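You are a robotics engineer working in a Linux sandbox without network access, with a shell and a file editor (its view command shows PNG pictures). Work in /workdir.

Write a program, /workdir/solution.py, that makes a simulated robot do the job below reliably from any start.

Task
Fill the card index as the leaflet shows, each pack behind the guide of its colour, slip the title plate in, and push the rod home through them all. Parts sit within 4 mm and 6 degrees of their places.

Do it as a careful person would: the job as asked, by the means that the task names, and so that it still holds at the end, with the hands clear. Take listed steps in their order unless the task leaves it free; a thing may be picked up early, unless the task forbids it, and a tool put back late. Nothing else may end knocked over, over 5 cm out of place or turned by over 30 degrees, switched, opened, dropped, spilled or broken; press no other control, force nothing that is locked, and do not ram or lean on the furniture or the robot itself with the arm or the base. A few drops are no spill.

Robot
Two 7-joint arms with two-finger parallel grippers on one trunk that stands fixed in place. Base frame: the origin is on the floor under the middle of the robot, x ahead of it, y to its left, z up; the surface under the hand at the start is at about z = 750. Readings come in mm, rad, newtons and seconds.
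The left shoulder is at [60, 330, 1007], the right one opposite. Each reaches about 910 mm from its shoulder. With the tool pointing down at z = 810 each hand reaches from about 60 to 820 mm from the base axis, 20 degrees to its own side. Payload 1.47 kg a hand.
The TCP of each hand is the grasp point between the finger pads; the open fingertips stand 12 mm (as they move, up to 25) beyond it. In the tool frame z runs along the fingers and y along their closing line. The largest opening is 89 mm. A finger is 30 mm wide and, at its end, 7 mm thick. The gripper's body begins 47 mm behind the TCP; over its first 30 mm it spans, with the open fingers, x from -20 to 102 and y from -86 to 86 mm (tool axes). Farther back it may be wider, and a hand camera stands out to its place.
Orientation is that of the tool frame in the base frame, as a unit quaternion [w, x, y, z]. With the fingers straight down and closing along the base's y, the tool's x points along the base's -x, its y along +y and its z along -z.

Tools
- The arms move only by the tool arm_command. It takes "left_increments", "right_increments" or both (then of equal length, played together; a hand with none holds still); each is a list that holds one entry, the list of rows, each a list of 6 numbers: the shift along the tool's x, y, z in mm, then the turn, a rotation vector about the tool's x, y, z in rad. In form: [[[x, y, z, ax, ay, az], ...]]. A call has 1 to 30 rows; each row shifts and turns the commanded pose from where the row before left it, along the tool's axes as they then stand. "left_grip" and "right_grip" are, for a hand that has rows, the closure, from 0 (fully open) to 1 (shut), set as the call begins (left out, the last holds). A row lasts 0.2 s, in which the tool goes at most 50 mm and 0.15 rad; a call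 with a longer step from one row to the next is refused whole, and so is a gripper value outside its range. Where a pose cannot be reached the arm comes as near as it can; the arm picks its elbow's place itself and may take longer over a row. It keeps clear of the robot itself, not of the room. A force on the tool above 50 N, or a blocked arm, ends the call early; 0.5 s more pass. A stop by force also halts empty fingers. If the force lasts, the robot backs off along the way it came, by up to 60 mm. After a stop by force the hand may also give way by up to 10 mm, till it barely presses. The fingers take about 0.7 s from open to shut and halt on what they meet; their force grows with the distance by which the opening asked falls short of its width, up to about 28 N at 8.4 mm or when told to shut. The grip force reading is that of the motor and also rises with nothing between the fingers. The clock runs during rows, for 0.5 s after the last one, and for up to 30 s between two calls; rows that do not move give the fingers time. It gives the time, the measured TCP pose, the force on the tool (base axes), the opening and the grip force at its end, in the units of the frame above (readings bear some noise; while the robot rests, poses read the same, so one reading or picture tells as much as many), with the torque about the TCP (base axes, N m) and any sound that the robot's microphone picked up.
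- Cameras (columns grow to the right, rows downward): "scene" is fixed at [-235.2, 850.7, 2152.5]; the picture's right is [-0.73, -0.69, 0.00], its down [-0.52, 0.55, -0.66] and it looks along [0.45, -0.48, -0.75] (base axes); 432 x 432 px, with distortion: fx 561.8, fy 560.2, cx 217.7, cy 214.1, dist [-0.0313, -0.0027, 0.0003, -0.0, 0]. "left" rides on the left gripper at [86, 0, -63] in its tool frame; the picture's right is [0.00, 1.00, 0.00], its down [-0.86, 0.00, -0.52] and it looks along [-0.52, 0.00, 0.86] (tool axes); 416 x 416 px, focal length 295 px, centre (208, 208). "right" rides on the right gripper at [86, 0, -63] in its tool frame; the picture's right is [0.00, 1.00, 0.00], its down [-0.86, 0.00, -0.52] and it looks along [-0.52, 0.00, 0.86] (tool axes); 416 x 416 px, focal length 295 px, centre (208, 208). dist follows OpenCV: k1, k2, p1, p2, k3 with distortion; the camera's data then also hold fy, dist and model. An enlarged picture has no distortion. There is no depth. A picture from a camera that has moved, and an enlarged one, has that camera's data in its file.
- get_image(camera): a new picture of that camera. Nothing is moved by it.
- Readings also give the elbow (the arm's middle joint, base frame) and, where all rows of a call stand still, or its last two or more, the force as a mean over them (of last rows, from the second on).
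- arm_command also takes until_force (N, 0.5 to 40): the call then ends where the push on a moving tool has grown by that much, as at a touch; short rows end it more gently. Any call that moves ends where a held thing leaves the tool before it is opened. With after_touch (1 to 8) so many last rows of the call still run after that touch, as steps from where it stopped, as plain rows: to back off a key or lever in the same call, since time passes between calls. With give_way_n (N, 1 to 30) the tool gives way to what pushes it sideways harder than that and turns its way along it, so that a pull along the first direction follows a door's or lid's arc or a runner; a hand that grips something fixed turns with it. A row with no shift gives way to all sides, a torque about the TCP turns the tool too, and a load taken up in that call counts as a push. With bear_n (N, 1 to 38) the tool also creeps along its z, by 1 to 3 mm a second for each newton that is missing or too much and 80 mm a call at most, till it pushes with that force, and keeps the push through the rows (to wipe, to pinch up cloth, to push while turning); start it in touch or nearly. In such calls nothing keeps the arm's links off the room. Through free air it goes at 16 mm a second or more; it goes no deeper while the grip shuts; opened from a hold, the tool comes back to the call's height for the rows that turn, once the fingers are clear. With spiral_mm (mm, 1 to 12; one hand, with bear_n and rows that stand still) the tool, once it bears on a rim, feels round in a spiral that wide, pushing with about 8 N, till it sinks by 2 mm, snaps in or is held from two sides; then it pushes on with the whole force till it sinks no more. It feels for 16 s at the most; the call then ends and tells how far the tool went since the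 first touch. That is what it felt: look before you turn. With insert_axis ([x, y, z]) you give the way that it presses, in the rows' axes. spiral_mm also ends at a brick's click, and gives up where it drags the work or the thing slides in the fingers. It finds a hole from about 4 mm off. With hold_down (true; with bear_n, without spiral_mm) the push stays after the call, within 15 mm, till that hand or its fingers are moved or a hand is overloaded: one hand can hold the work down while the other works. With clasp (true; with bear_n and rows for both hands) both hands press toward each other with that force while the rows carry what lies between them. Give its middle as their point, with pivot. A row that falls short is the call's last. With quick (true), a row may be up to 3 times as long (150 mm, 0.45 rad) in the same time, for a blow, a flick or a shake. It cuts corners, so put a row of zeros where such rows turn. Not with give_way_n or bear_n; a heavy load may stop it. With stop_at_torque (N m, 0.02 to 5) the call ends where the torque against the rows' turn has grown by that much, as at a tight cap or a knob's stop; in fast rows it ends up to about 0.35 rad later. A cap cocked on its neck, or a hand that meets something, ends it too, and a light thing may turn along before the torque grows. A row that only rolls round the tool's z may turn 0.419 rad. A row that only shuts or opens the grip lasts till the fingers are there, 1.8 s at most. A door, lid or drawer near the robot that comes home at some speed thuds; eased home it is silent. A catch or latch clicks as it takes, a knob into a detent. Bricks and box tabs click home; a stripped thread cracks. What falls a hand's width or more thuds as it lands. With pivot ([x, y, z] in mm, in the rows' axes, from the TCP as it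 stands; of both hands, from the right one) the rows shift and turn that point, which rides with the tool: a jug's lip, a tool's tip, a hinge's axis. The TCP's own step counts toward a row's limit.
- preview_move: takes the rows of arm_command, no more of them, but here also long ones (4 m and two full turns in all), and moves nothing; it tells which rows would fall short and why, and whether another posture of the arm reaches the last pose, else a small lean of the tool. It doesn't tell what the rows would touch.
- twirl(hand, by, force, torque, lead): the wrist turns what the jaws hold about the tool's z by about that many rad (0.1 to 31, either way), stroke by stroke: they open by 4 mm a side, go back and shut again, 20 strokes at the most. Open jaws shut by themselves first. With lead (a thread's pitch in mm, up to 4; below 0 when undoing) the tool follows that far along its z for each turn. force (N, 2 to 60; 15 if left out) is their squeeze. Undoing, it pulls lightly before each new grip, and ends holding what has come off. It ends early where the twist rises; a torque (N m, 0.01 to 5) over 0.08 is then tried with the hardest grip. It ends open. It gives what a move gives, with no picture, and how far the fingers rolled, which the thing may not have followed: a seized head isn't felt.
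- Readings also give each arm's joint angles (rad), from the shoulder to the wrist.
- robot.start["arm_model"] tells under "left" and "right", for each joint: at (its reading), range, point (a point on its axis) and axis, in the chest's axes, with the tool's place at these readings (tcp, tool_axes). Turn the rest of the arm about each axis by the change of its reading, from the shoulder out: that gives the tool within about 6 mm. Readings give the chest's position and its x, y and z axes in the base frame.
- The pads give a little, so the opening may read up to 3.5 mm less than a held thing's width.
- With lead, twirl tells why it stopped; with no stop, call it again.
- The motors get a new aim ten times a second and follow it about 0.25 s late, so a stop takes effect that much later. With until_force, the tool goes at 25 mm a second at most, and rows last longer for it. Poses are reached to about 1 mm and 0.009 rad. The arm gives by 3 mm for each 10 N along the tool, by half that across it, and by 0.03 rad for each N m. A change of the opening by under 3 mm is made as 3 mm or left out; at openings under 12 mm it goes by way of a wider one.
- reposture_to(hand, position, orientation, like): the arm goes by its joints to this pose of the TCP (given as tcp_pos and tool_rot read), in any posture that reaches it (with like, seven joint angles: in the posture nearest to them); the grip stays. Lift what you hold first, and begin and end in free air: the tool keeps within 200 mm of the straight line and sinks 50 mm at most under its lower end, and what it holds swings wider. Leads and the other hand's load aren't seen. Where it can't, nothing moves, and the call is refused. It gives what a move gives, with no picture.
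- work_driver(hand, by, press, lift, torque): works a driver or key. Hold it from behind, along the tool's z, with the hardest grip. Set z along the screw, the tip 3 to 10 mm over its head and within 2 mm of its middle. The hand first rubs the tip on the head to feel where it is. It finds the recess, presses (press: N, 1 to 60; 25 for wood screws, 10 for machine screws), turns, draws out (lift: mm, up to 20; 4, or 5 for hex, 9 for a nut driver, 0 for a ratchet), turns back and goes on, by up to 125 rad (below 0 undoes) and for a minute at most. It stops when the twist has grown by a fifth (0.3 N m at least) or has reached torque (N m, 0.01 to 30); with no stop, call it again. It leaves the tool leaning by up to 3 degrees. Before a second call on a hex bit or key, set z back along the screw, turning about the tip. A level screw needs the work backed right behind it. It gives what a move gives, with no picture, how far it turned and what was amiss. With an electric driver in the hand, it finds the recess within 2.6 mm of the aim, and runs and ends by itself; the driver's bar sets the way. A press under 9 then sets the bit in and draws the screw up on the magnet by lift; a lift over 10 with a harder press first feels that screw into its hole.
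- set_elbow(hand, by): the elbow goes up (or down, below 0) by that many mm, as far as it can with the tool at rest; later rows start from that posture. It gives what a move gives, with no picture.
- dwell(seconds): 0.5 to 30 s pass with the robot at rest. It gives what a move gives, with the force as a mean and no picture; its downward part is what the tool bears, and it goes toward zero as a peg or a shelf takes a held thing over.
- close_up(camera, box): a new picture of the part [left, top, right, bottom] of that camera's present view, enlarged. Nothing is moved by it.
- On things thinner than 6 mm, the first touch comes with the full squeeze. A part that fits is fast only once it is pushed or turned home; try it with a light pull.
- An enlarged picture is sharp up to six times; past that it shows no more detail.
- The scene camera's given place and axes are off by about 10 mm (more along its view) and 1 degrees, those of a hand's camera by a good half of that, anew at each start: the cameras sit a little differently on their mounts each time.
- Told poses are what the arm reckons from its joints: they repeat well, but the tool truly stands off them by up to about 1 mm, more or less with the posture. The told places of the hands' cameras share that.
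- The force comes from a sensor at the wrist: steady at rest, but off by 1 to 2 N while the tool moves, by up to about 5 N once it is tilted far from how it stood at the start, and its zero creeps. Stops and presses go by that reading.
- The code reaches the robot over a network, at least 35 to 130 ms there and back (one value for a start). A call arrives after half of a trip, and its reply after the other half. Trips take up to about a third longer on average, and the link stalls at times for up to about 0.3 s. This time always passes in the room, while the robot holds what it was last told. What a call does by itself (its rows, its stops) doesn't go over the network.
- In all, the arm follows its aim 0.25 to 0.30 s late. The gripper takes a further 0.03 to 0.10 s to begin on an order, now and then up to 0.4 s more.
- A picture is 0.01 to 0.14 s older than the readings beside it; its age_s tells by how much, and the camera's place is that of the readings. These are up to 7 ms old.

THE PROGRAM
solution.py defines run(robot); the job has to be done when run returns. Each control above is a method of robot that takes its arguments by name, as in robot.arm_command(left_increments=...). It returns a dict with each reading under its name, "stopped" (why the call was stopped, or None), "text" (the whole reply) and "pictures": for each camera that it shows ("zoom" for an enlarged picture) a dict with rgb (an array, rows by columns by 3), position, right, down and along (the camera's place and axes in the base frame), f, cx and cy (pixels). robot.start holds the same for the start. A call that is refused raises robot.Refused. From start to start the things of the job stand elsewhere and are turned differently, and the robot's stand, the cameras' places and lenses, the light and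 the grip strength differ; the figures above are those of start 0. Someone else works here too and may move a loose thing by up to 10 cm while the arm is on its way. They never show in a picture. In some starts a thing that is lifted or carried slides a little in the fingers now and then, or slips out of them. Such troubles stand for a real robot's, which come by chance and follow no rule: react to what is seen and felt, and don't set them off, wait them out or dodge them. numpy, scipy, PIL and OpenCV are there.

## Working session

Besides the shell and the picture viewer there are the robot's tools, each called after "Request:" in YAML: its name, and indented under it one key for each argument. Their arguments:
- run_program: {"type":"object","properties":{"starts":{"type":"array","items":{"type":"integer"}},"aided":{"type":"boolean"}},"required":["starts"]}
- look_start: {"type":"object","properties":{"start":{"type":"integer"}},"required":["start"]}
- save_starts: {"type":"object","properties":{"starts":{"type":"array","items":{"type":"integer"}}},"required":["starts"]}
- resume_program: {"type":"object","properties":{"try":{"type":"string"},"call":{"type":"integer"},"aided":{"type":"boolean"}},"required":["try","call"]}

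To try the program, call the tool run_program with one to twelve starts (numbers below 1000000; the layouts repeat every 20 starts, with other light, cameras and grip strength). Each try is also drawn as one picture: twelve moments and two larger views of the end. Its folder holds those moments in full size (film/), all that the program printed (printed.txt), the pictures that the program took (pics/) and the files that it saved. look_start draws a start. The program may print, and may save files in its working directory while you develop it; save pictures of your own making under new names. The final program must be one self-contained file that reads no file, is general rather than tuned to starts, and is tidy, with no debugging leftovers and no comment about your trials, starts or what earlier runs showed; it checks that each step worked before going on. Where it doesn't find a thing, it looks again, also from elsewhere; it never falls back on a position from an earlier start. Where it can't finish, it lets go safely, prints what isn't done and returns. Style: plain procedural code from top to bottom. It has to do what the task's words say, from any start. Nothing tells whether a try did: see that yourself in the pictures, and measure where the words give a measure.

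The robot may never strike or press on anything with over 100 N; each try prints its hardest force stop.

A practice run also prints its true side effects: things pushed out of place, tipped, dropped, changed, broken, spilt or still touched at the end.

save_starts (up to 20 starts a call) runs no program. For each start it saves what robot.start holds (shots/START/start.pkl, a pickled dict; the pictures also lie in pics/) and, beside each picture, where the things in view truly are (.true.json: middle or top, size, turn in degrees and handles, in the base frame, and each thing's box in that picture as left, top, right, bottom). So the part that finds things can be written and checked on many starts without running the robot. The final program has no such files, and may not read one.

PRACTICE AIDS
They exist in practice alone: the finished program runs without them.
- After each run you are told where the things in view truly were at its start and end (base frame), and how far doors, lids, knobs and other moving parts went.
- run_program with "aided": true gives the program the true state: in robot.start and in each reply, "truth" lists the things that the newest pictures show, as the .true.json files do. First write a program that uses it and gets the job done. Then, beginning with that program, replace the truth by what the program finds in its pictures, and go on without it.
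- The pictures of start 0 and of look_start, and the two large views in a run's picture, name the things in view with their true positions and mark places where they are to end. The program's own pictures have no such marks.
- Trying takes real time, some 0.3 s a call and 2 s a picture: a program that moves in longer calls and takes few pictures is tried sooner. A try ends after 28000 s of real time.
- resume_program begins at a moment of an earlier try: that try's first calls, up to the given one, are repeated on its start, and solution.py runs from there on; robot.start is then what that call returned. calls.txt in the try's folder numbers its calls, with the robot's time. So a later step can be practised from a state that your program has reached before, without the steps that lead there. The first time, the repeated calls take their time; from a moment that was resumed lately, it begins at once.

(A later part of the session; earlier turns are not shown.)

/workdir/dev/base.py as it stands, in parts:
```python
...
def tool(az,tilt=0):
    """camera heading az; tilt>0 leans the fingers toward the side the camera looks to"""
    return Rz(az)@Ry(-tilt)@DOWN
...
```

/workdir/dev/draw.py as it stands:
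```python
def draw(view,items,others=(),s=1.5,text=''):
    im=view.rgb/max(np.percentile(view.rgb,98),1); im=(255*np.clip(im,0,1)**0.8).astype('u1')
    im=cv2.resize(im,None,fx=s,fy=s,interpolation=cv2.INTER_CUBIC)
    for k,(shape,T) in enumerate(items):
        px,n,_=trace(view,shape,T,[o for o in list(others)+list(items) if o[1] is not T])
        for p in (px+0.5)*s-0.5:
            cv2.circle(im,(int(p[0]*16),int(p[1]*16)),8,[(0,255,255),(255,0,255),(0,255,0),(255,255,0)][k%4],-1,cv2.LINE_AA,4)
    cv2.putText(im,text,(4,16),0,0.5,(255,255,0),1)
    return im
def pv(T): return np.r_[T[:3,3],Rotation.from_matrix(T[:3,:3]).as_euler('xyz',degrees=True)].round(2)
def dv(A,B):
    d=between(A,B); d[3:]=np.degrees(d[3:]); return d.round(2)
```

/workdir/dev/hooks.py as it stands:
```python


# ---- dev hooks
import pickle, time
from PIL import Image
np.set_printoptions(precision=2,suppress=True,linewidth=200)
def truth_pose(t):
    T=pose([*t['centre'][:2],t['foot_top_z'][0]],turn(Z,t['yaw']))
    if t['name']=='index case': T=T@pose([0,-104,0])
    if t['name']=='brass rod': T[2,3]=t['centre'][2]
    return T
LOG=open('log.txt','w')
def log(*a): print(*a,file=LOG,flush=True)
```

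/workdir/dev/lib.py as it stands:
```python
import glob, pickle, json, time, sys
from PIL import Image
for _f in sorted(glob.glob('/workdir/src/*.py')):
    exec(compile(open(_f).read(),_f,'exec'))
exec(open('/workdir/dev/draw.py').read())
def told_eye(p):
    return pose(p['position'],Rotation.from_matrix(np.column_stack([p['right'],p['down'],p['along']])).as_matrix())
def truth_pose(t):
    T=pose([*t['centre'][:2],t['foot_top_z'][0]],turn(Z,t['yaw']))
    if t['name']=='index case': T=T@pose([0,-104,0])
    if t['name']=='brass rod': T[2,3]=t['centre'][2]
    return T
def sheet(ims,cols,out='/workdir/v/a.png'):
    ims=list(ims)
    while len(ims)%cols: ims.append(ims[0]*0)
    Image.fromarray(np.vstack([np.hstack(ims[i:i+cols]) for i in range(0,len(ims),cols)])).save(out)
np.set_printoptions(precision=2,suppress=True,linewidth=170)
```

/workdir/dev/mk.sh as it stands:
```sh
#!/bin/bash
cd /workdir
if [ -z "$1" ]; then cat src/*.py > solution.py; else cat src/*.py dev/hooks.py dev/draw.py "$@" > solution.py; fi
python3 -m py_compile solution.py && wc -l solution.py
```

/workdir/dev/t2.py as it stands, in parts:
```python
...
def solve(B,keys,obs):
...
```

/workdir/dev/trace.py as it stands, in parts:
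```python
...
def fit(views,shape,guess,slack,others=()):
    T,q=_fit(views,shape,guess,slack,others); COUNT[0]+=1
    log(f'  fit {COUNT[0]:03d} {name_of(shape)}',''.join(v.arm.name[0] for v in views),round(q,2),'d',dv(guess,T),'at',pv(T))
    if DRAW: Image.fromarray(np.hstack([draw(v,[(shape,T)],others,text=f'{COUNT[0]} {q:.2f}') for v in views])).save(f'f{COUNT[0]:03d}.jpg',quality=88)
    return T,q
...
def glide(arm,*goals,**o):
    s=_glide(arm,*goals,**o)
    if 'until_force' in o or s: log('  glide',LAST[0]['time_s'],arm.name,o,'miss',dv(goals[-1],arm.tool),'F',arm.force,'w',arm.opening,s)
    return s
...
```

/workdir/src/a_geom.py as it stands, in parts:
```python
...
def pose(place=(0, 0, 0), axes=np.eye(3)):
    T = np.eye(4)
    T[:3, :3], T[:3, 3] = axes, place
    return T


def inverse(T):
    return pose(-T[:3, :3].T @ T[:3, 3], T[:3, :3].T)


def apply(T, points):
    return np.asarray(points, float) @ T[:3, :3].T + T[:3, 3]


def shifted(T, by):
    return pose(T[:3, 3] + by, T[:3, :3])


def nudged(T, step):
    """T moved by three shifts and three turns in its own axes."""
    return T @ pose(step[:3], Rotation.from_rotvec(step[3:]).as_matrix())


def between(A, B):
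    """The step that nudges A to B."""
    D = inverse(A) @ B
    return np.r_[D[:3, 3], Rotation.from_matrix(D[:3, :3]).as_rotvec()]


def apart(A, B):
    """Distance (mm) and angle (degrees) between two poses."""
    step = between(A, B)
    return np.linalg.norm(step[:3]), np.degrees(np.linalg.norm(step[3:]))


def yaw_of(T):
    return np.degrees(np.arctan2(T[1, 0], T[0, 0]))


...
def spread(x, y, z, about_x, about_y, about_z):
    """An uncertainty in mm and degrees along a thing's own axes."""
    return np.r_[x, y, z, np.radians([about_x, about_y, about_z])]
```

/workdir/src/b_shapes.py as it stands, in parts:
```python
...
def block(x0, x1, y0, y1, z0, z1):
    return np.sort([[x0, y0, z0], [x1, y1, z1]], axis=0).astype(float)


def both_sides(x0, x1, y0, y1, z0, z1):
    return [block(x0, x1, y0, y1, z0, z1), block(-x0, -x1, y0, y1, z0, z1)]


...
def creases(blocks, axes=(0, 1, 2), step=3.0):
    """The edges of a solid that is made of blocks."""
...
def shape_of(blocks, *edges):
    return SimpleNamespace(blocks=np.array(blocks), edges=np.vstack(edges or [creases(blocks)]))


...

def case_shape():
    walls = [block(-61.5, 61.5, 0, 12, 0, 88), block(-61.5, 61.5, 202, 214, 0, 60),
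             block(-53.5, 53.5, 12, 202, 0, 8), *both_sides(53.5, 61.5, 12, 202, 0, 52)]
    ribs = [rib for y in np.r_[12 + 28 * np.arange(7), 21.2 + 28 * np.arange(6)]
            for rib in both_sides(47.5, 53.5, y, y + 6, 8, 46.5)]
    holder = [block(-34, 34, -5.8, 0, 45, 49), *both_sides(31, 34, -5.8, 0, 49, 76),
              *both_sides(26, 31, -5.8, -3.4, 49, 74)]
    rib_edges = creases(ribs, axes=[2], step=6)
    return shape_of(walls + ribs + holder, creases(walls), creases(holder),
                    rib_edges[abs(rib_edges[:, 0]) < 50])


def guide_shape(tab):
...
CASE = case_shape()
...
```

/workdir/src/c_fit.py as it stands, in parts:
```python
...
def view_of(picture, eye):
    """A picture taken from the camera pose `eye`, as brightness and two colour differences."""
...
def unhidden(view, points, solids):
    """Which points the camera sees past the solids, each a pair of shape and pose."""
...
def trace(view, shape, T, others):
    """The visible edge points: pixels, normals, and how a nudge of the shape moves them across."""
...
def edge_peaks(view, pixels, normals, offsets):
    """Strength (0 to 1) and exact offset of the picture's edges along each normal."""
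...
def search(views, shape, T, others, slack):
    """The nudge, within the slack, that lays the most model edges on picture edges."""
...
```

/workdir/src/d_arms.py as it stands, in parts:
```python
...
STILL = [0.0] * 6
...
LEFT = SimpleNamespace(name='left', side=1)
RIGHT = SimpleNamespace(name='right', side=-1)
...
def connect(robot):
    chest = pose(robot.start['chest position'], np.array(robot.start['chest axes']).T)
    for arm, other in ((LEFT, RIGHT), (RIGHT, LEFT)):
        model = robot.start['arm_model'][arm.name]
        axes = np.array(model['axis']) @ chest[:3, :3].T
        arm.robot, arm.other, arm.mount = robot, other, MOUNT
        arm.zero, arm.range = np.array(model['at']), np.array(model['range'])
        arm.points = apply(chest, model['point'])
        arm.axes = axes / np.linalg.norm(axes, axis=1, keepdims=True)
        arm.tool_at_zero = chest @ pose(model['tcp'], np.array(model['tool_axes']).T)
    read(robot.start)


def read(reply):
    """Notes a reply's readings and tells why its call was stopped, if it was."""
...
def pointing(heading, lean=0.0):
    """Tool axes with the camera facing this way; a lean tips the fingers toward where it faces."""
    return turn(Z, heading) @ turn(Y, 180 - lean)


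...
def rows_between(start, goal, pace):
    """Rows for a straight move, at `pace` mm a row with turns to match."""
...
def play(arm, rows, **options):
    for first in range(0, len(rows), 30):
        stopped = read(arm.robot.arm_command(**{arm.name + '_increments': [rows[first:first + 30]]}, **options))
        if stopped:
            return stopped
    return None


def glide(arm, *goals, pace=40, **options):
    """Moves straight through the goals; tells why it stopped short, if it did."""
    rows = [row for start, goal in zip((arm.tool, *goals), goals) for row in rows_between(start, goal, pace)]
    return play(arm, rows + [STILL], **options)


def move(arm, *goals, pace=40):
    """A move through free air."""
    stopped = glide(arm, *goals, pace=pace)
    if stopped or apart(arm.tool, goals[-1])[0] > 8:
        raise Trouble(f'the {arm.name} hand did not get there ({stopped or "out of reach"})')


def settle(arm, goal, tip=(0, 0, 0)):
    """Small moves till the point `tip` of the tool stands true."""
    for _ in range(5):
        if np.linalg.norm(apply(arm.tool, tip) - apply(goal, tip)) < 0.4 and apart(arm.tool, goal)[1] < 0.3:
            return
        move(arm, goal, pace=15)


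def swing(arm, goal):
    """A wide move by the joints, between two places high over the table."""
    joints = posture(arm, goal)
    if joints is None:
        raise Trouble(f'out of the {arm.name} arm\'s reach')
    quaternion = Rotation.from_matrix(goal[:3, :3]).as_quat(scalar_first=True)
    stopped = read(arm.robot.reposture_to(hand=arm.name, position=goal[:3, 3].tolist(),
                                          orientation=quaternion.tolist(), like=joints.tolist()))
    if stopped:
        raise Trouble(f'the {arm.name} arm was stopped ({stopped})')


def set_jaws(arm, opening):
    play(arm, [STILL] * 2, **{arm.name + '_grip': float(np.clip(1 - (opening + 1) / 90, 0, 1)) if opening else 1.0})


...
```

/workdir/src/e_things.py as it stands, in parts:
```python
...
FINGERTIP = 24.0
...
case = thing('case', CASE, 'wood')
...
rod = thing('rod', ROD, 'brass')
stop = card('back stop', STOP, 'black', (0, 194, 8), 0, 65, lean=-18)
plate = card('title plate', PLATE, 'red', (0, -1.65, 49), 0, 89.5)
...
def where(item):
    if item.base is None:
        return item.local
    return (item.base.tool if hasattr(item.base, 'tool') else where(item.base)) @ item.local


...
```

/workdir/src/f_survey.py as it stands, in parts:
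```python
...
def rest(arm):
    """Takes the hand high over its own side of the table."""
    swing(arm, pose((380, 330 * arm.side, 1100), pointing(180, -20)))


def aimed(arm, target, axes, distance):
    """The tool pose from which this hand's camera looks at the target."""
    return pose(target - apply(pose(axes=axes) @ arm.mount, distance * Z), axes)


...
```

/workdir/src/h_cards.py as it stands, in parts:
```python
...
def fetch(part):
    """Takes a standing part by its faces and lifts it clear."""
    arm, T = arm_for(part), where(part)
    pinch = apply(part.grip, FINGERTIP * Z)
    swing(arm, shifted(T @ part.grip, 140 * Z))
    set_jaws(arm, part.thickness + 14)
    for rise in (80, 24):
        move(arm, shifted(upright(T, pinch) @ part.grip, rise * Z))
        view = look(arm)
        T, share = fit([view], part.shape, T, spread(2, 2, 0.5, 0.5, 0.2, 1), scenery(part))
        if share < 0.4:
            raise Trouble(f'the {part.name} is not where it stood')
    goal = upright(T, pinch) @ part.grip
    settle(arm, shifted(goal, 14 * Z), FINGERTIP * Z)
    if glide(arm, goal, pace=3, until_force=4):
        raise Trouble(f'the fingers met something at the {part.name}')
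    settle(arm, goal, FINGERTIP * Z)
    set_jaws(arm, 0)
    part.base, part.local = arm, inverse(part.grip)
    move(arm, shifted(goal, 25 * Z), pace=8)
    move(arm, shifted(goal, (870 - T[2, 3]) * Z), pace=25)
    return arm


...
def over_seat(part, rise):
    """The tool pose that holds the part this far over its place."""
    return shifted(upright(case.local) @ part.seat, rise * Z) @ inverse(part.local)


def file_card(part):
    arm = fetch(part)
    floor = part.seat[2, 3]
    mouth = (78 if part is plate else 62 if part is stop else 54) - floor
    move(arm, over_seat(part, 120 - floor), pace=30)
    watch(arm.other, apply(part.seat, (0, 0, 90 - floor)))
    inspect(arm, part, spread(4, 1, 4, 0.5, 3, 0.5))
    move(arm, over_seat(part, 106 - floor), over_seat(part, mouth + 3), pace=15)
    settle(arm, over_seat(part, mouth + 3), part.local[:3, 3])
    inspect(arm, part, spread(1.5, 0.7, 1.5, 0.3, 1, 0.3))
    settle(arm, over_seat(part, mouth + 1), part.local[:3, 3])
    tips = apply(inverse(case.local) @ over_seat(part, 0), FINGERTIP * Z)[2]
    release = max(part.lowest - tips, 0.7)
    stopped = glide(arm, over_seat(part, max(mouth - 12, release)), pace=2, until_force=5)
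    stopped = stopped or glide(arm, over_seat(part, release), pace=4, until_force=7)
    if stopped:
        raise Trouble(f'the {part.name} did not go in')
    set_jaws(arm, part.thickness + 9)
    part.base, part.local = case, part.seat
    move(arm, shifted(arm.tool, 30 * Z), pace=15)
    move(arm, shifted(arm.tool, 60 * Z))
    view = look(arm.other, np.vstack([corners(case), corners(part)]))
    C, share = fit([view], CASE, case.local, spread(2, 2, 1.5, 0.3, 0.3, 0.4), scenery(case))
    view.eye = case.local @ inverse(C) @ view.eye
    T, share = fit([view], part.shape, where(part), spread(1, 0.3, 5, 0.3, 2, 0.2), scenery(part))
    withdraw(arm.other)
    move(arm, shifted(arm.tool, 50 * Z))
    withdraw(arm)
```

View /workdir/v/a.png

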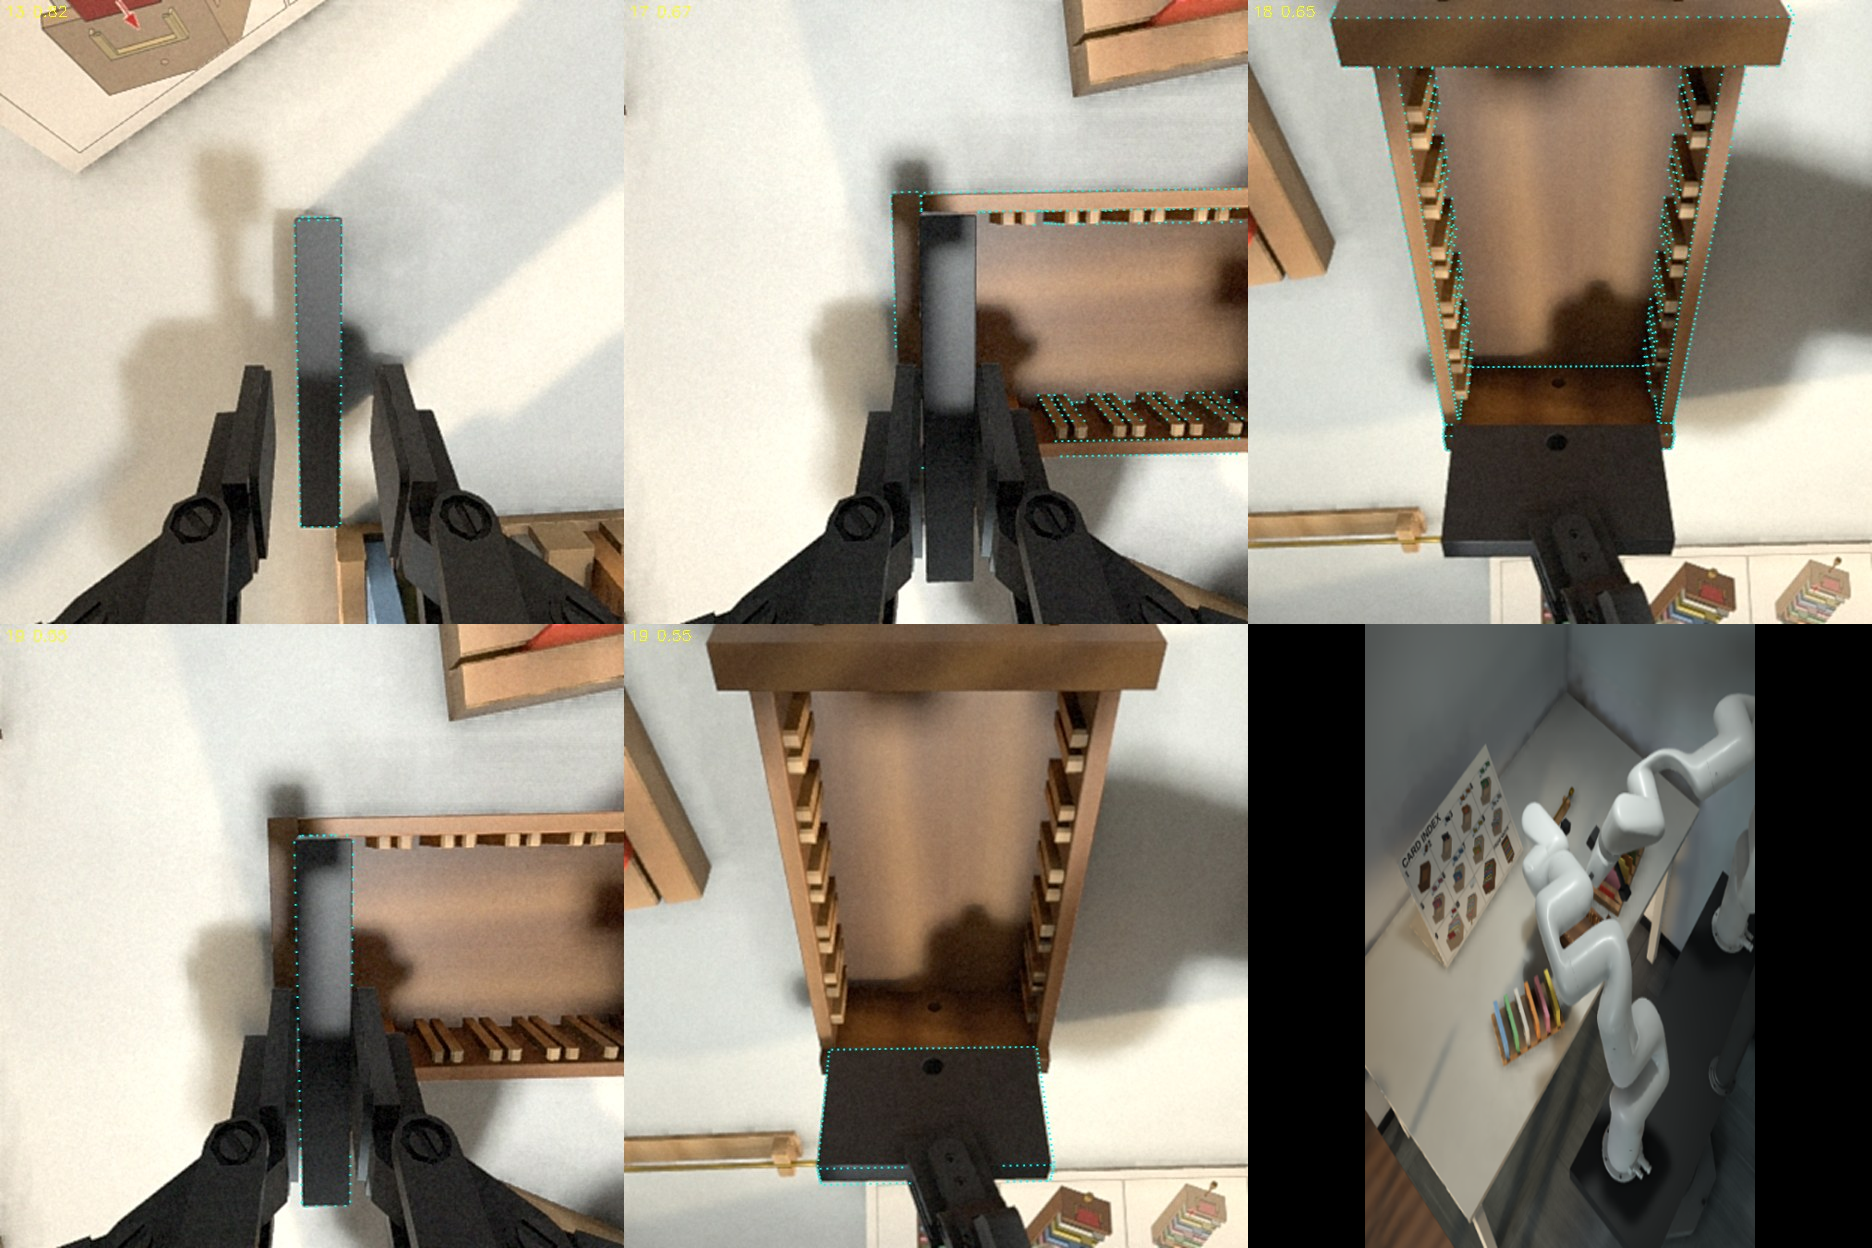

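```bash
cd /workdir && cat > dev/exp1.py <<'E'
def run(robot):
    connect(robot)
    for arm in (RIGHT,LEFT): rest(arm)
    arm=LEFT; G=pose((560,30,960),pointing(90)); swing(arm,G); read(robot.dwell(seconds=1))
    log('after swing',dv(G,arm.tool)); C=arm.tool.copy(); data=[]
    rng=np.random.default_rng(0)
    steps=[[0,.3,0,0,0,0]]*14+[[0,-.3,0,0,0,0]]*14+[[0,0,0,0,0,0]]*2+[[0,0,2,0,0,0]]*10+[[0,0,-20,0,0,0],[0,0,20,0,0,0]]*3+[[*rng.normal(size=3)*1,0,0,0] for _ in range(12)]
    for s in steps:
        s=[float(x) for x in s]; C=nudged(C,s)
        r=robot.arm_command(left_increments=[[s]]); read(r); a=arm.tool
        r2=robot.dwell(seconds=0.5); read(r2)
        log(np.array(s[:3]),'err',dv(C,a),'later',dv(C,arm.tool)[:3],(arm.joints*1000).round())
    log(r['text'])
E
dev/mk.sh dev/exp1.py
```

```text
812 solution.py
```

Request:
run_program:
  starts: [22]
  aided: true

```text
start 22: the program ran to its end; ended at 122 s after 120 calls; force stops 0; side effects: none; picture: runs/014_start22/film.png
truly, at the start (base frame, mm): index case middle [568.0, 66.0, 794.0], turned 117.0 degrees; index pack middle [473.0, 331.0, 795.0], turned -26.0 degrees; tab guide middle [477.0, -264.0, 805.0], turned 10.0 degrees; index pack middle [424.0, 234.0, 795.0], turned -26.0 degrees; tab guide middle [461.0, -169.0, 805.0], turned 10.0 degrees; index pack middle [505.0, 395.0, 795.0], turned -26.0 degrees; tab guide middle [482.0, -295.0, 805.0], turned 10.0 degrees; index pack middle [440.0, 266.0, 795.0], turned -26.0 degrees; tab guide middle [456.0, -137.0, 805.0], turned 10.0 degrees; index pack middle [489.0, 363.0, 795.0], turned -26.0 degrees; tab guide middle [472.0, -232.0, 805.0], turned 10.0 degrees; index pack middle [457.0, 299.0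, 795.0], turned -26.0 degrees; tab guide middle [466.0, -201.0, 805.0], turned 10.0 degrees; back stop middle [663.0, 343.0, 785.0], turned -29.0 degrees; title plate middle [450.0, -106.0, 778.0], turned 10.0 degrees; brass rod middle [750.0, -167.0, 770.0], turned 3.0 degrees
truly, at the end (base frame, mm): index case middle [568.0, 66.0, 794.0], turned 117.0 degrees; index pack middle [473.0, 331.0, 795.0], turned -26.0 degrees; tab guide middle [477.0, -264.0, 805.0], turned 10.0 degrees; index pack middle [424.0, 234.0, 795.0], turned -26.0 degrees; tab guide middle [461.0, -169.0, 805.0], turned 10.0 degrees; index pack middle [505.0, 395.0, 795.0], turned -26.0 degrees; tab guide middle [482.0, -295.0, 805.0], turned 10.0 degrees; index pack middle [440.0, 266.0, 795.0], turned -26.0 degrees; tab guide middle [456.0, -137.0, 805.0], turned 10.0 degrees; index pack middle [489.0, 363.0, 795.0], turned -26.0 degrees; tab guide middle [472.0, -232.0, 805.0], turned 10.0 degrees; index pack middle [457.0, 299.0, 795.0], turned -26.0 degrees; tab guide middle [466.0, -201.0, 805.0], turned 10.0 degrees; back stop middle [663.0, 343.0, 785.0], turned -29.0 degrees; title plate middle [450.0, -106.0, 778.0], turned 10.0 degrees; brass rod middle [750.0, -167.0, 770.0], turned 3.0 degrees
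```

```bash
cd /workdir && cat runs/014_start22/log.txt | sed 's/  */ /g' | cut -c1-600
```

```text
after swing [-0.1 0. 0. 0.32 0. -0.08]
[0. 0.3 0. ] err [-0. -0.3 0. -0.08 -0.08 0. ] later [-0. -0.3 0. ] [ 508. 386. 42. 1557. -19. 1196. -1016.]
[0. 0.3 0. ] err [-0. -0.6 0. -0.08 -0.08 0. ] later [-0. -0.3 0.1] [ 508. 386. 42. 1557. -19. 1196. -1016.]
[0. 0.3 0. ] err [ 0.1 -0.6 0.1 -0.08 -0.08 0. ] later [ 0.1 -0.6 0.1] [ 508. 386. 42. 1557. -19. 1196. -1016.]
[0. 0.3 0. ] err [ 0.4 0.5 0.19 -0.08 -0.08 0. ] later [-0. 0.6 0.09] [ 508. 380. 42. 1564. -19. 1194. -1014.]
[0. 0.3 0. ] err [-0. 0.2 0.09 -0.08 -0.08 0. ] later [-0. 0.3 0.09] [ 508. 380. 42. 1564. -19. 1194. -1014.]
[0. 0.3 0. ] err [-0. 0. 0.09 -0.08 -0.08 0. ] later [-0. -0.1 0.09] [ 508. 380. 42. 1564. -19. 1194. -1014.]
[0. 0.3 0. ] err [-0. -0.3 0.09 -0.08 -0.08 0. ] later [-0. -0.3 0.09] [ 508. 380. 42. 1564. -19. 1194. -1014.]
[0. 0.3 0. ] err [ 0.8 0.2 0.19 -0.08 -0.08 0. ] later [0.7 0.1 0.09] [ 510. 380. 42. 1566. -21. 1192. -1012.]
[0. 0.3 0. ] err [ 0.7 -0.2 0.19 -0.08 -0.08 0. ] later [ 0.7 -0.2 0.19] [ 510. 380. 42. 1566. -21. 1192. -1012.]
[0. 0.3 0. ] err [-0.3 -0.1 0.18 0. 0. 0. ] later [-0.3 0. 0.28] [ 510. 377. 42. 1571. -19. 1192. -1014.]
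[0. 0.3 0. ] err [-0.3 -0.4 0.28 -0.08 -0.08 0. ] later [-0.3 -0.4 0.28] [ 510. 377. 42. 1571. -19. 1192. -1014.]
[0. 0.3 0. ] err [0.59 0.3 0.08 0. 0. 0. ] later [0.59 0.3 0.18] [ 510. 375. 44. 1573. -21. 1190. -1012.]
[0. 0.3 0. ] err [ 0.59 0. 0.18 -0.08 -0.08 0. ] later [0.59 0. 0.18] [ 510. 375. 44. 1573. -21. 1190. -1012.]
[0. 0.3 0. ] err [ 0.59 -0.3 0.18 -0.08 -0.08 0. ] later [ 0.59 -0.3 0.18] [ 510. 375. 44. 1573. -21. 1190. -1012.]
[ 0. -0.3 0. ] err [ 0.59 0. 0.18 -0.08 -0.08 0. ] later [0.59 0. 0.18] [ 510. 375. 44. 1573. -21. 1190. -1012.]
[ 0. -0.3 0. ] err [ 0.59 0.3 0.18 -0.08 -0.08 0. ] later [0.59 0.3 0.18] [ 510. 375. 44. 1573. -21. 1190. -1012.]
[ 0. -0.3 0. ] err [ 0.59 0.6 0.18 -0.08 -0.08 0. ] later [0.59 0.6 0.18] [ 510. 375. 44. 1573. -21. 1190. -1012.]
[ 0. -0.3 0. ] err [-0.2 0.1 -0.02 -0.08 -0.08 0. ] later [-0.1 0.1 -0.02] [ 510. 377. 42. 1571. -21. 1192. -1014.]
[ 0. -0.3 0. ] err [-0.1 0.4 -0.02 -0.08 -0.08 0. ] later [-0.1 0.4 -0.02] [ 510. 377. 42. 1571. -21. 1192. -1014.]
[ 0. -0.3 0. ] err [-0.1 0.7 -0.02 -0.08 -0.08 0. ] later [-0.1 0.7 -0.02] [ 510. 377. 42. 1571. -21. 1192. -1014.]
[ 0. -0.3 0. ] err [ 0.7 0.2 0.39 -0.08 -0.08 0. ] later [0.7 0.2 0.29] [ 510. 380. 42. 1566. -21. 1192. -1012.]
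[ 0. -0.3 0. ] err [ 0.1 -0.1 0.19 -0.08 -0.08 0. ] later [0.2 0. 0.19] [ 508. 380. 42. 1564. -21. 1194. -1014.]
[ 0. -0.3 0. ] err [ 0.2 0.3 0.19 -0.08 -0.08 0. ] later [0.2 0.3 0.19] [ 508. 382. 42. 1564. -21. 1194. -1014.]
[ 0. -0.3 0. ] err [ 0.2 0.6 0.19 -0.08 -0.08 0. ] later [0.2 0.6 0.19] [ 508. 380. 42. 1564. -21. 1194. -1014.]
[ 0. -0.3 0. ] err [ 0.2 0.9 0.19 -0.08 -0.08 0. ] later [0.2 0.9 0.19] [ 508. 380. 42. 1564. -21. 1194. -1014.]
[ 0. -0.3 0. ] err [ 0.5 -0.5 -0.1 0. 0. 0. ] later [ 0.5 -0.4 -0. ] [ 508. 386. 42. 1557. -21. 1196. -1016.]
[ 0. -0.3 0. ] err [ 0.5 -0.1 -0. -0.08 -0.08 0. ] later [ 0.5 -0.1 -0. ] [ 508. 386. 42. 1557. -21. 1196. -1016.]
[ 0. -0.3 0. ] err [ 0.5 0.2 -0. -0.08 -0.08 0. ] later [ 0.5 0.2 -0. ] [ 508. 386. 42. 1557. -21. 1196. -1016.]
[0. 0. 0.] err [ 0.5 0.2 -0. -0.08 -0.08 0. ] later [ 0.5 0.2 -0. ] [ 508. 386. 42. 1557. -21. 1196. -1016.]
[0. 0. 0.] err [ 0.5 0.2 -0. -0.08 -0.08 0. ] later [ 0.5 0.2 -0. ] [ 508. 386. 42. 1557. -21. 1196. -1016.]
[0. 0. 2.] err [-0.1 0.31 0.6 -0.08 -0.08 0. ] later [-0. 0.21 0.3 ] [ 508. 387. 42. 1562. -21. 1190. -1016.]
[0. 0. 2.] err [-0. 0.03 0.6 -0.08 -0.08 0. ] later [-0. 0.02 0.4 ] [ 508. 389. 42. 1566. -21. 1185. -1016.]
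[0. 0. 2.] err [ 0.2 0.14 0.3 -0.08 -0.08 0. ] later [0.2 0.13 0.1 ] [ 506. 389. 42. 1569. -21. 1180. -1016.]
[0. 0. 2.] err [-0. 0.15 0.5 -0.08 -0.08 0. ] later [-0. 0.15 0.3 ] [ 506. 391. 42. 1573. -21. 1175. -1016.]
[0. 0. 2.] err [ 0.2 0.16 0.3 -0.08 -0.08 0. ] later [0.1 0.26 0.1 ] [ 506. 393. 42. 1578. -21. 1169. -1016.]
[0. 0. 2.] err [ 0.4 -0.03 0.3 -0.08 -0.08 0. ] later [ 0.4 -0.03 0.1 ] [ 506. 394. 44. 1580. -21. 1164. -1014.]
[0. 0. 2.] err [ 0.1 -0.02 0.7 -0.08 -0.08 0. ] later [ 0.1 -0.12 0.4 ] [ 506. 396. 44. 1583. -21. 1159. -1014.]
[0. 0. 2.] err [-0. 0.09 0.5 -0.08 -0.08 0. ] later [ 0.1 -0.01 0.1 ] [ 506. 396. 44. 1587. -21. 1154. -1014.]
[0. 0. 2.] err [ 0.3 -0.19 0.5 -0.08 -0.08 0. ] later [ 0.4 -0.3 0.2] [ 506. 400. 44. 1590. -23. 1150. -1014.]
[0. 0. 2.] err [ 0.4 -0.28 0.8 -0.08 -0.08 0. ] later [ 0.5 -0.28 0.4 ] [ 506. 401. 44. 1593. -23. 1145. -1014.]
[ 0. 0. -20.] err [-0.2 0.1 0.5 -0.08 -0.08 0. ] later [-0.1 -0.2 -0.1] [ 504. 386. 45. 1557. -23. 1196. -1016.]
[ 0. 0. 20.] err [-0. 0.21 -0.2 -0.08 -0.08 0. ] later [-0.2 0.21 -0.1 ] [ 503. 398. 47. 1595. -23. 1143. -1014.]
[ 0. 0. -20.] err [-0. 0.1 -0.1 0. 0. 0. ] later [-0. 0.1 -0.1] [ 501. 386. 51. 1557. -23. 1196. -1014.]
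[ 0. 0. 20.] err [ 0.1 -0.19 -0.3 0. 0. 0. ] later [ 0. -0.19 -0.2 ] [ 499. 400. 52. 1593. -26. 1145. -1012.]
[ 0. 0. -20.] err [ 0. -0.2 0. 0. 0. 0. ] later [-0.1 -0.2 0. ] [ 497. 387. 54. 1555. -24. 1197. -1012.]
[ 0. 0. 20.] err [-0.6 0.01 -0.6 -0.08 -0.08 0. ] later [-0.5 0.01 -0.6 ] [ 496. 398. 56. 1595. -26. 1145. -1012.]
[ 0.13 -0.13 0.64] err [-0.53 0.25 -0.14 -0.08 -0.08 0. ] later [-0.53 0.25 -0.24] [ 496. 400. 56. 1597. -26. 1143. -1012.]
[ 0.1 -0.54 0.36] err [ 0.27 -0.01 -0.3 -0.08 -0.08 0. ] later [ 0.17 -0.02 -0.4 ] [ 496. 403. 56. 1592. -28. 1145. -1012.]
[ 1.3 0.95 -0.7 ] err [-0.53 -0.06 0. -0.08 -0.08 0. ] later [-0.63 -0.16 0. ] [ 497. 401. 56. 1593. -28. 1145. -1011.]
[-1.27 -0.62 0.04] err [ 0.03 -0.24 -0.04 -0.08 -0.08 0. ] later [ 0.13 -0.14 -0.04] [ 496. 403. 56. 1592. -28. 1145. -1012.]
[-2.33 -0.22 -1.25] err [ 0.16 0.07 -0.39 -0.08 -0.08 0. ] later [ 0.26 -0.03 -0.39] [ 492. 396. 56. 1597. -26. 1147. -1014.]
[-0.73 -0.54 -0.32] err [ 0.19 0.11 0.03 -0.08 -0.08 0. ] later [0.29 0.21 0.03] [ 492. 398. 54. 1595. -26. 1147. -1016.]
[ 0.41 1.04 -0.13] err [ 0.38 -0.23 0.15 -0.08 -0.08 0. ] later [ 0.28 -0.33 0.15] [ 492. 396. 56. 1597. -26. 1147. -1014.]
[ 1.37 -0.67 0.35] err [-0.09 -0.36 0.01 -0.08 -0.08 0. ] later [-0.19 -0.37 -0.09] [ 494. 400. 56. 1592. -26. 1148. -1014.]
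[ 0.9 0.09 -0.74] err [ 0.31 -0.07 -0.75 0. 0. 0. ] later [ 0.11 0.04 -0.55] [ 494. 401. 56. 1587. -28. 1152. -1012.]
[-0.92 -0.46 0.22] err [-0.07 0.1 0.43 -0.08 -0.08 0. ] later [0.03 0.1 0.13] [ 494. 400. 56. 1592. -28. 1148. -1014.]
[-1.01 -0.21 -0.16] err [ 0.24 -0.39 0.29 -0.08 -0.08 0. ] later [ 0.34 -0.29 0.29] [ 492. 401. 56. 1590. -26. 1148. -1016.]
[0.54 0.21 0.36] err [-0.1 -0.51 -0.06 -0.08 -0.08 0. ] later [-0.1 -0.51 -0.06] [ 492. 401. 56. 1590. -26. 1148. -1016.]
time_s: 120.5
left_tcp_pos: [561.7, 31.7, 941.4]
left_tool_rot: [-0.002, 0.708, -0.707, 0.001]
left_ft_force: [0.1, 0.0, -0.1]
left_moment: [-0.01, 0.01, 0.01]
left_grip_width: 88.7
left_gripper_force: 0.1
left_joint angles: [0.492, 0.401, 0.056, 1.59, -0.026, 1.148, -1.016]
left_elbow: [202.1, 250.9, 1255.9]
right_tcp_pos: [380.0, -329.9, 1100.3]
right_tool_rot: [0.0, 0.985, 0.0, 0.173]
right_ft_force: [0.0, -0.2, 0.2]
right_moment: [0.04, 0.02, -0.01]
right_grip_width: 88.7
right_gripper_force: 0.0
right_joint angles: [0.0, -0.831, 0.0, 2.443, 0.0, 1.182, 0.0]
right_elbow: [-121.0, -329.9, 1243.3]
left joints allow a turn about the tool's z of: [2.094, -4.538]
chest position: [-0.2, 0.1, 1007.0]
chest axes: [[1.0, 0.0, 0.0], [0.0, 1.0, 0.0], [0.0, 0.0, 1.0]]
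```

```bash
cd /workdir && cat >> dev/lib.py <<'E'
def fat(d):
    v=view_of(d,d['eye']); v.tool=d['tool']; v.arm={'left':LEFT,'right':RIGHT}[d['hand']]
    v.hands=[(SimpleNamespace(blocks=b),T) for b,T in d['hands']]; return v
def refine(shape,samples,minw=15,prior=3.0,mirror=True):
    """samples: (views, T, others, slack). Offsets of each model line, with all poses free."""
    E=shape.edges; ax=abs(E[:,3:6]).argmax(1); P=E[:,:3].copy(); sg=np.ones((len(E),3))
    if mirror: sg[:,0]=np.where(P[:,0]<0,-1,1); sg[ax==0,0]=0; P[:,0]=abs(P[:,0])
    P[np.arange(len(E)),ax]=0
    keys,gid=np.unique(np.c_[ax,P.round(1)],axis=0,return_inverse=True); G=len(keys)
    rows=[]
    for views,T,others,slack in samples:
        T,q=fit(views,shape,T,slack,others)
        if q<0.45: continue
        A=[]
        for v in views:
            rays=E[:,:3]-apply(inverse(T),v.eye[:3,3]); sl=np.linalg.norm(np.cross(E[:,3:6],rays/np.linalg.norm(rays,axis=1,keepdims=True)),axis=1)
            keep=unhidden(v,apply(T,E[:,:3]),[(shape,T),*others])&(sl>0.2)
            px,n,g=trace(v,shape,T,others)
            if len(px)!=keep.sum() or not len(px): continue
            pk,off=edge_peaks(v,px,n,np.arange(-5,5.1,.5)); A.append((g,pk,off,gid[keep],sg[keep]))
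        if A: rows.append(([np.concatenate(c) for c in zip(*A)],slack))
    D=np.zeros((G,3)); steps=np.zeros((len(rows),6))
    for width in (2,1.5,1.2,1,.8,.7,.7):
        N=6*len(rows); H=np.zeros((3*G+N,)*2); b=np.zeros(3*G+N); W=np.zeros(G); C=np.zeros(G)
        for k,((g,pk,off,id_,s),slack) in enumerate(rows):
            pred=g@steps[k]+(g[:,:3]*s*D[id_]).sum(1)
            m=pk*np.exp(-.5*((off-pred[:,None])/width)**2); j=np.arange(len(g)),m.argmax(1); w=m[j]
            J=np.zeros((len(g),3*G+6)); 
            for c in range(3): J[np.arange(len(g)),3*id_+c]=g[:,c]*s[:,c]
            J[:,3*G:]=g; idx=np.r_[np.arange(3*G),3*G+6*k+np.arange(6)]
            H[np.ix_(idx,idx)]+=(J.T*w)@J; b[idx]+=(J.T*w)@off[j]; np.add.at(W,id_,w); np.add.at(C,id_,1)
            H[idx[-6:],idx[-6:]]+=1/slack**2
        H[np.arange(3*G),np.arange(3*G)]+=prior
        x=np.linalg.solve(H,b); D=x[:3*G].reshape(G,3); steps=x[3*G:].reshape(-1,6)
    print(len(rows),'fits')
    for k,d,w,c in zip(keys,D,W,C):
        if c>minw: print('xyz'[int(k[0])],k[1:],'->',(k[1:]+d).round(2),'seen',round(w/c,2),int(c))
E
cat > dev/t8.py <<'E'
exec(open('/workdir/dev/lib.py').read())
S=[]
for run in ('011_start6','011_start3'):
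    for d in pickle.load(open(f'/tmp/{run}.pkl','rb')):
        S.append(([view_of(d['zoom'],told_eye(d['zoom']))],d['zoom_T'],[],spread(2,2,2,.5,.5,.5)))
refine(CASE,S,minw=150,prior=20)
E
python3 dev/t8.py
```

```text
42 fits
x [ 0.  -5.8 45. ] -> [ 0.   -5.08 45.23] seen 0.76 184
x [ 0.  -5.8 49. ] -> [ 0.   -5.64 49.21] seen 0.88 190
x [0. 0. 0.] -> [0.   0.18 0.03] seen 0.88 205
x [ 0.  0. 49.] -> [ 0.   -0.16 48.96] seen 0.94 152
x [ 0.  0. 88.] -> [ 0.    0.09 87.81] seen 0.91 1684
x [ 0. 12.  8.] -> [ 0.   12.52  8.57] seen 0.89 1011
x [ 0. 12. 52.] -> [ 0.   12.39 51.99] seen 0.76 204
x [ 0. 12. 88.] -> [ 0.   11.98 87.82] seen 0.9 1715
x [  0. 202.   8.] -> [  0.   201.18   8.39] seen 0.84 1135
x [  0. 202.  52.] -> [  0.   201.44  51.85] seen 0.81 207
x [  0. 202.  60.] -> [  0.   201.37  59.79] seen 0.91 1714
x [  0. 214.   0.] -> [  0.   213.37   0.05] seen 0.81 270
x [  0. 214.  60.] -> [  0.   213.35  59.66] seen 0.94 1680
y [53.5  0.   8. ] -> [53.76  0.    8.84] seen 0.86 1093
y [53.5  0.  52. ] -> [53.63  0.   51.59] seen 0.82 5238
y [61.5  0.   0. ] -> [61.45  0.    0.2 ] seen 0.8 1697
y [61.5  0.  52. ] -> [61.4   0.   51.55] seen 0.87 5246
y [61.5  0.  60. ] -> [61.48  0.   59.79] seen 0.85 325
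y [61.5  0.  88. ] -> [61.4   0.   87.86] seen 0.85 315
z [26.  -5.8  0. ] -> [25.98 -6.29  0.  ] seen 0.81 174
z [34.  -5.8  0. ] -> [34.04 -5.72  0.  ] seen 0.78 190
z [47.5 12.   0. ] -> [47.89 12.17  0.  ] seen 0.72 277
z [47.5 18.   0. ] -> [47.79 18.35  0.  ] seen 0.62 289
z [47.5 21.2  0. ] -> [48.16 21.32  0.  ] seen 0.76 273
z [47.5 27.2  0. ] -> [48.12 27.41  0.  ] seen 0.72 313
z [47.5 40.   0. ] -> [48.08 40.14  0.  ] seen 0.78 329
z [47.5 46.   0. ] -> [47.97 46.17  0.  ] seen 0.79 310
z [47.5 49.2  0. ] -> [48.07 49.28  0.  ] seen 0.79 300
z [47.5 55.2  0. ] -> [48.14 55.44  0.  ] seen 0.82 307
z [47.5 68.   0. ] -> [48.1  68.11  0.  ] seen 0.84 316
z [47.5 74.   0. ] -> [47.97 74.23  0.  ] seen 0.82 298
z [47.5 77.2  0. ] -> [48.08 77.31  0.  ] seen 0.82 300
z [47.5 83.2  0. ] -> [48.1  83.46  0.  ] seen 0.83 303
z [47.5 96.   0. ] -> [48.11 96.09  0.  ] seen 0.84 322
z [ 47.5 102.    0. ] -> [ 48.02 102.27   0.  ] seen 0.82 310
z [ 47.5 105.2   0. ] -> [ 48.08 105.28   0.  ] seen 0.81 320
z [ 47.5 111.2   0. ] -> [ 48.08 111.47   0.  ] seen 0.82 323
z [ 47.5 124.    0. ] -> [ 48.14 124.2    0.  ] seen 0.84 350
z [ 47.5 130.    0. ] -> [ 48.07 130.29   0.  ] seen 0.84 339
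z [ 47.5 133.2   0. ] -> [ 48.09 133.4    0.  ] seen 0.83 348
z [ 47.5 139.2   0. ] -> [ 48.08 139.51   0.  ] seen 0.83 354
z [ 47.5 152.    0. ] -> [ 48.14 152.28   0.  ] seen 0.82 387
z [ 47.5 158.    0. ] -> [ 48.09 158.3    0.  ] seen 0.84 357
z [ 47.5 161.2   0. ] -> [ 48.01 161.43   0.  ] seen 0.82 368
z [ 47.5 167.2   0. ] -> [ 48.08 167.52   0.  ] seen 0.79 366
z [ 47.5 180.    0. ] -> [ 48.05 180.24   0.  ] seen 0.75 404
z [ 47.5 186.    0. ] -> [ 48.04 186.27   0.  ] seen 0.78 372
z [ 53.5 202.    0. ] -> [ 53.94 201.34   0.  ] seen 0.69 632
z [61.5  0.   0. ] -> [61.36  0.19  0.  ] seen 0.87 893
z [61.5 12.   0. ] -> [61.31 11.68  0.  ] seen 0.86 810
z [ 61.5 202.    0. ] -> [ 61.36 201.8    0.  ] seen 0.81 211
z [ 61.5 214.    0. ] -> [ 61.24 213.27   0.  ] seen 0.92 596
```

```bash
cd /workdir && cat > dev/ed.py <<'E'
import re
def sub(f,a,b,n=1):
    p='/workdir/'+f; s=open(p).read(); assert s.count(a)>=1,(f,a); assert n!=1 or s.count(a)==1,('multi',f,a); open(p,'w').write(s.replace(a,b))
def redef(f,name,new):
    """replace the top-level def `name` by new text"""
    p='/workdir/'+f; s=open(p).read()
    m=re.search(r'^def '+name+r'\(.*?(?=^\S|\Z)',s,re.S|re.M); assert m,(f,name)
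    m=re.search(r'^def '+name+r'\([^\n]*\n(?:(?:[ \t]+[^\n]*)?\n)*',s,re.M)
    old=m.group(0); tail=old[len(old.rstrip('\n')):]
    open(p,'w').write(s[:m.start()]+(new.strip('\n')+tail if new.strip() else '')+s[m.end():])
E
python3 - <<'E'
exec(open('/workdir/dev/ed.py').read())
redef('src/b_shapes.py','case_shape','''
def case_shape():
    walls = [block(-61.4, 61.4, 0, 12, 0, 87.8), block(-61.4, 61.4, 201.4, 213.4, 0, 59.8),
             block(-53.6, 53.6, 12, 201.4, 0, 8.3), *both_sides(53.6, 61.4, 12, 201.4, 0, 51.6)]
    ribs = [rib for y in np.r_[12.2 + 28 * np.arange(7), 21.4 + 28 * np.arange(6)]
            for rib in both_sides(48, 53.6, y, y + 6, 8.3, 46.5)]
    holder = [block(-34, 34, -5.8, 0, 45, 49), *both_sides(31, 34, -5.8, 0, 49, 76),
              *both_sides(26, 31, -5.8, -3.4, 49, 74)]
    rib_edges = creases(ribs, axes=[2], step=6)
    return shape_of(walls + ribs + holder, creases(walls), creases(holder),
                    rib_edges[abs(rib_edges[:, 0]) < 50])
''')
sub('src/e_things.py','(0, 194, 8)','(0, 193.2, 8)'); sub('src/e_things.py','173.6','173.8'); sub('src/e_things.py','159.6','159.8')
sub('src/d_arms.py','''    read(robot.start)
''','''    read(robot.start)
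    LEFT.aim, RIGHT.aim = LEFT.tool, RIGHT.tool
''')
redef('src/d_arms.py','glide','''
def glide(arm, *goals, pace=40, **options):
    """Moves straight through the goals; tells why it stopped short, if it did.

    Rows add to the commanded pose, `arm.aim`, which the measured one only roughly follows."""
    rows = [row for start, goal in zip((arm.aim, *goals), goals) for row in rows_between(start, goal, pace)]
    stopped = play(arm, rows + [STILL], **options)
    precise = not stopped and apart(arm.aim, goals[-1])[0] < 60 and apart(arm.tool, goals[-1])[0] < 1.5
    arm.aim = nudged(goals[-1], 0.3 * between(goals[-1], arm.tool)) if precise else arm.tool
    return stopped
''')
redef('src/d_arms.py','settle','''
def settle(arm, goal, tip=(0, 0, 0)):
    """Comes down to the goal, and again if the tool's point `tip` is off: the joints ignore tiny steps."""
    move(arm, goal, pace=15)
    for _ in range(3):
        if np.linalg.norm((apply(arm.tool, tip) - apply(goal, tip))[:2]) < 0.55:
            return
        move(arm, shifted(goal, 6 * Z), goal, pace=4)
''')
sub('src/d_arms.py','''like=joints.tolist()))
''','''like=joints.tolist()))
    arm.aim = arm.tool
''')
redef('src/h_cards.py','watch','''
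def watch(arm):
    """Brings the free hand's camera before the case, to see the cards face on."""
    goal = aimed(arm, apply(case.local, (0, 40, 70)), pointing(yaw_of(case.local) + 90, 23), 345)
    swing(arm, shifted(goal, (0, 220 * arm.side, 40)))
    move(arm, goal)
''')
sub('src/h_cards.py',"watch(arm.other, apply(part.seat, (0, 0, 90 - floor)))","watch(arm.other)")
sub('src/h_cards.py','''    move(arm, over_seat(part, 106 - floor), over_seat(part, mouth + 3), pace=15)
    settle(arm, over_seat(part, mouth + 3), part.local[:3, 3])
''','''    move(arm, over_seat(part, 106 - floor), over_seat(part, mouth + 8), pace=15)
''')
sub('src/h_cards.py','''    settle(arm, goal, FINGERTIP * Z)
    set_jaws(arm, 0)''','''    set_jaws(arm, 0)''')
E
sed -i "s/log('  STOP',reply\['time_s'\],s,.*/log('  STOP',reply['time_s'],s[:150])/; s/arm.opening,s)/arm.opening,bool(s))/" dev/trace.py
dev/mk.sh dev/trace.py dev/proto.py
```

```text
864 solution.py
```

Request:
run_program:
  starts: [22]
  aided: true

```text
start 22: the program ran to its end; ended at 120 s after 80 calls; force stops 0; side effects: index stop is still touched; picture: runs/015_start22/film.png
truly, at the start (base frame, mm): index case middle [568.0, 66.0, 794.0], turned 117.0 degrees; index pack middle [473.0, 331.0, 795.0], turned -26.0 degrees; tab guide middle [477.0, -264.0, 805.0], turned 10.0 degrees; index pack middle [424.0, 234.0, 795.0], turned -26.0 degrees; tab guide middle [461.0, -169.0, 805.0], turned 10.0 degrees; index pack middle [505.0, 395.0, 795.0], turned -26.0 degrees; tab guide middle [482.0, -295.0, 805.0], turned 10.0 degrees; index pack middle [440.0, 266.0, 795.0], turned -26.0 degrees; tab guide middle [456.0, -137.0, 805.0], turned 10.0 degrees; index pack middle [489.0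, 363.0, 795.0], turned -26.0 degrees; tab guide middle [472.0, -232.0, 805.0], turned 10.0 degrees; index pack middle [457.0, 299.0, 795.0], turned -26.0 degrees; tab guide middle [466.0, -201.0, 805.0], turned 10.0 degrees; back stop middle [663.0, 343.0, 785.0], turned -29.0 degrees; title plate middle [450.0, -106.0, 778.0], turned 10.0 degrees; brass rod middle [750.0, -167.0, 770.0], turned 3.0 degrees
truly, at the end (base frame, mm): index case middle [483.0, 32.0, 794.0], turned -90.0 degrees; index pack middle [473.0, 331.0, 795.0], turned -26.0 degrees; tab guide middle [477.0, -264.0, 805.0], turned 10.0 degrees; index pack middle [424.0, 234.0, 795.0], turned -26.0 degrees; tab guide middle [461.0, -169.0, 805.0], turned 10.0 degrees; index pack middle [505.0, 395.0, 795.0], turned -26.0 degrees; tab guide middle [482.0, -295.0, 805.0], turned 10.0 degrees; index pack middle [440.0, 266.0, 795.0], turned -26.0 degrees; tab guide middle [456.0, -137.0, 805.0], turned 10.0 degrees; index pack middle [489.0, 363.0, 795.0], turned -26.0 degrees; tab guide middle [472.0, -232.0, 805.0], turned 10.0 degrees; index pack middle [457.0, 299.0, 795.0], turned -26.0 degrees; tab guide middle [466.0, -201.0, 805.0], turned 10.0 degrees; back stop middle [572.0, 32.0, 904.0], turned -89.0 degrees; title plate middle [450.0, -106.0, 778.0], turned 10.0 degrees; brass rod middle [750.0, -167.0, 770.0], turned 3.0 degrees
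TROUBLE the right arm was stopped (stopped (right hand): the arm was blocked (forearm on something outside); the commanded pose is now the measured one)
```

```bash
cd /workdir && sed -n '/== back/,$p' runs/015_start22/log.txt | sed 's/  */ /g; s/ at \[.*//' | cut -c1-200 | head -90
```

```text
== back stop 96.9
 jaws 100.2 left 28.0 28.3 0.0 F [-0.3 -0.2 0.6]
 fit 012 back stop l 0.87 d [ 0.2 -0.19 -0.1 0.01 0.02 -0.25]
 fit 013 back stop l 0.81 d [-0.51 -0.32 -0.21 0.02 -0.08 -0. ]
 settle left 1.1 [0.07 0.47 0.2 ] 0.38 F [-0.4 -0.2 0.4] w 28.3 j3 0.016
 glide 107.8 left {'pace': 3, 'until_force': 4} miss [-0.18 0.18 0.38 0.13 0.03 0.33] F [-0.5 -0.1 0.6] w 28.3 False
 jaws 109.0 left 0 14.1 27.5 F [-0.3 -0.1 0.7]
 STOP 120.4 stopped (right hand): the arm was blocked (forearm on something outside); the commanded pose is now the measured one
TROUBLE the right arm was stopped (stopped (right hand): the arm was blocked (forearm on something outside); the commanded pose is now the measured one)
```

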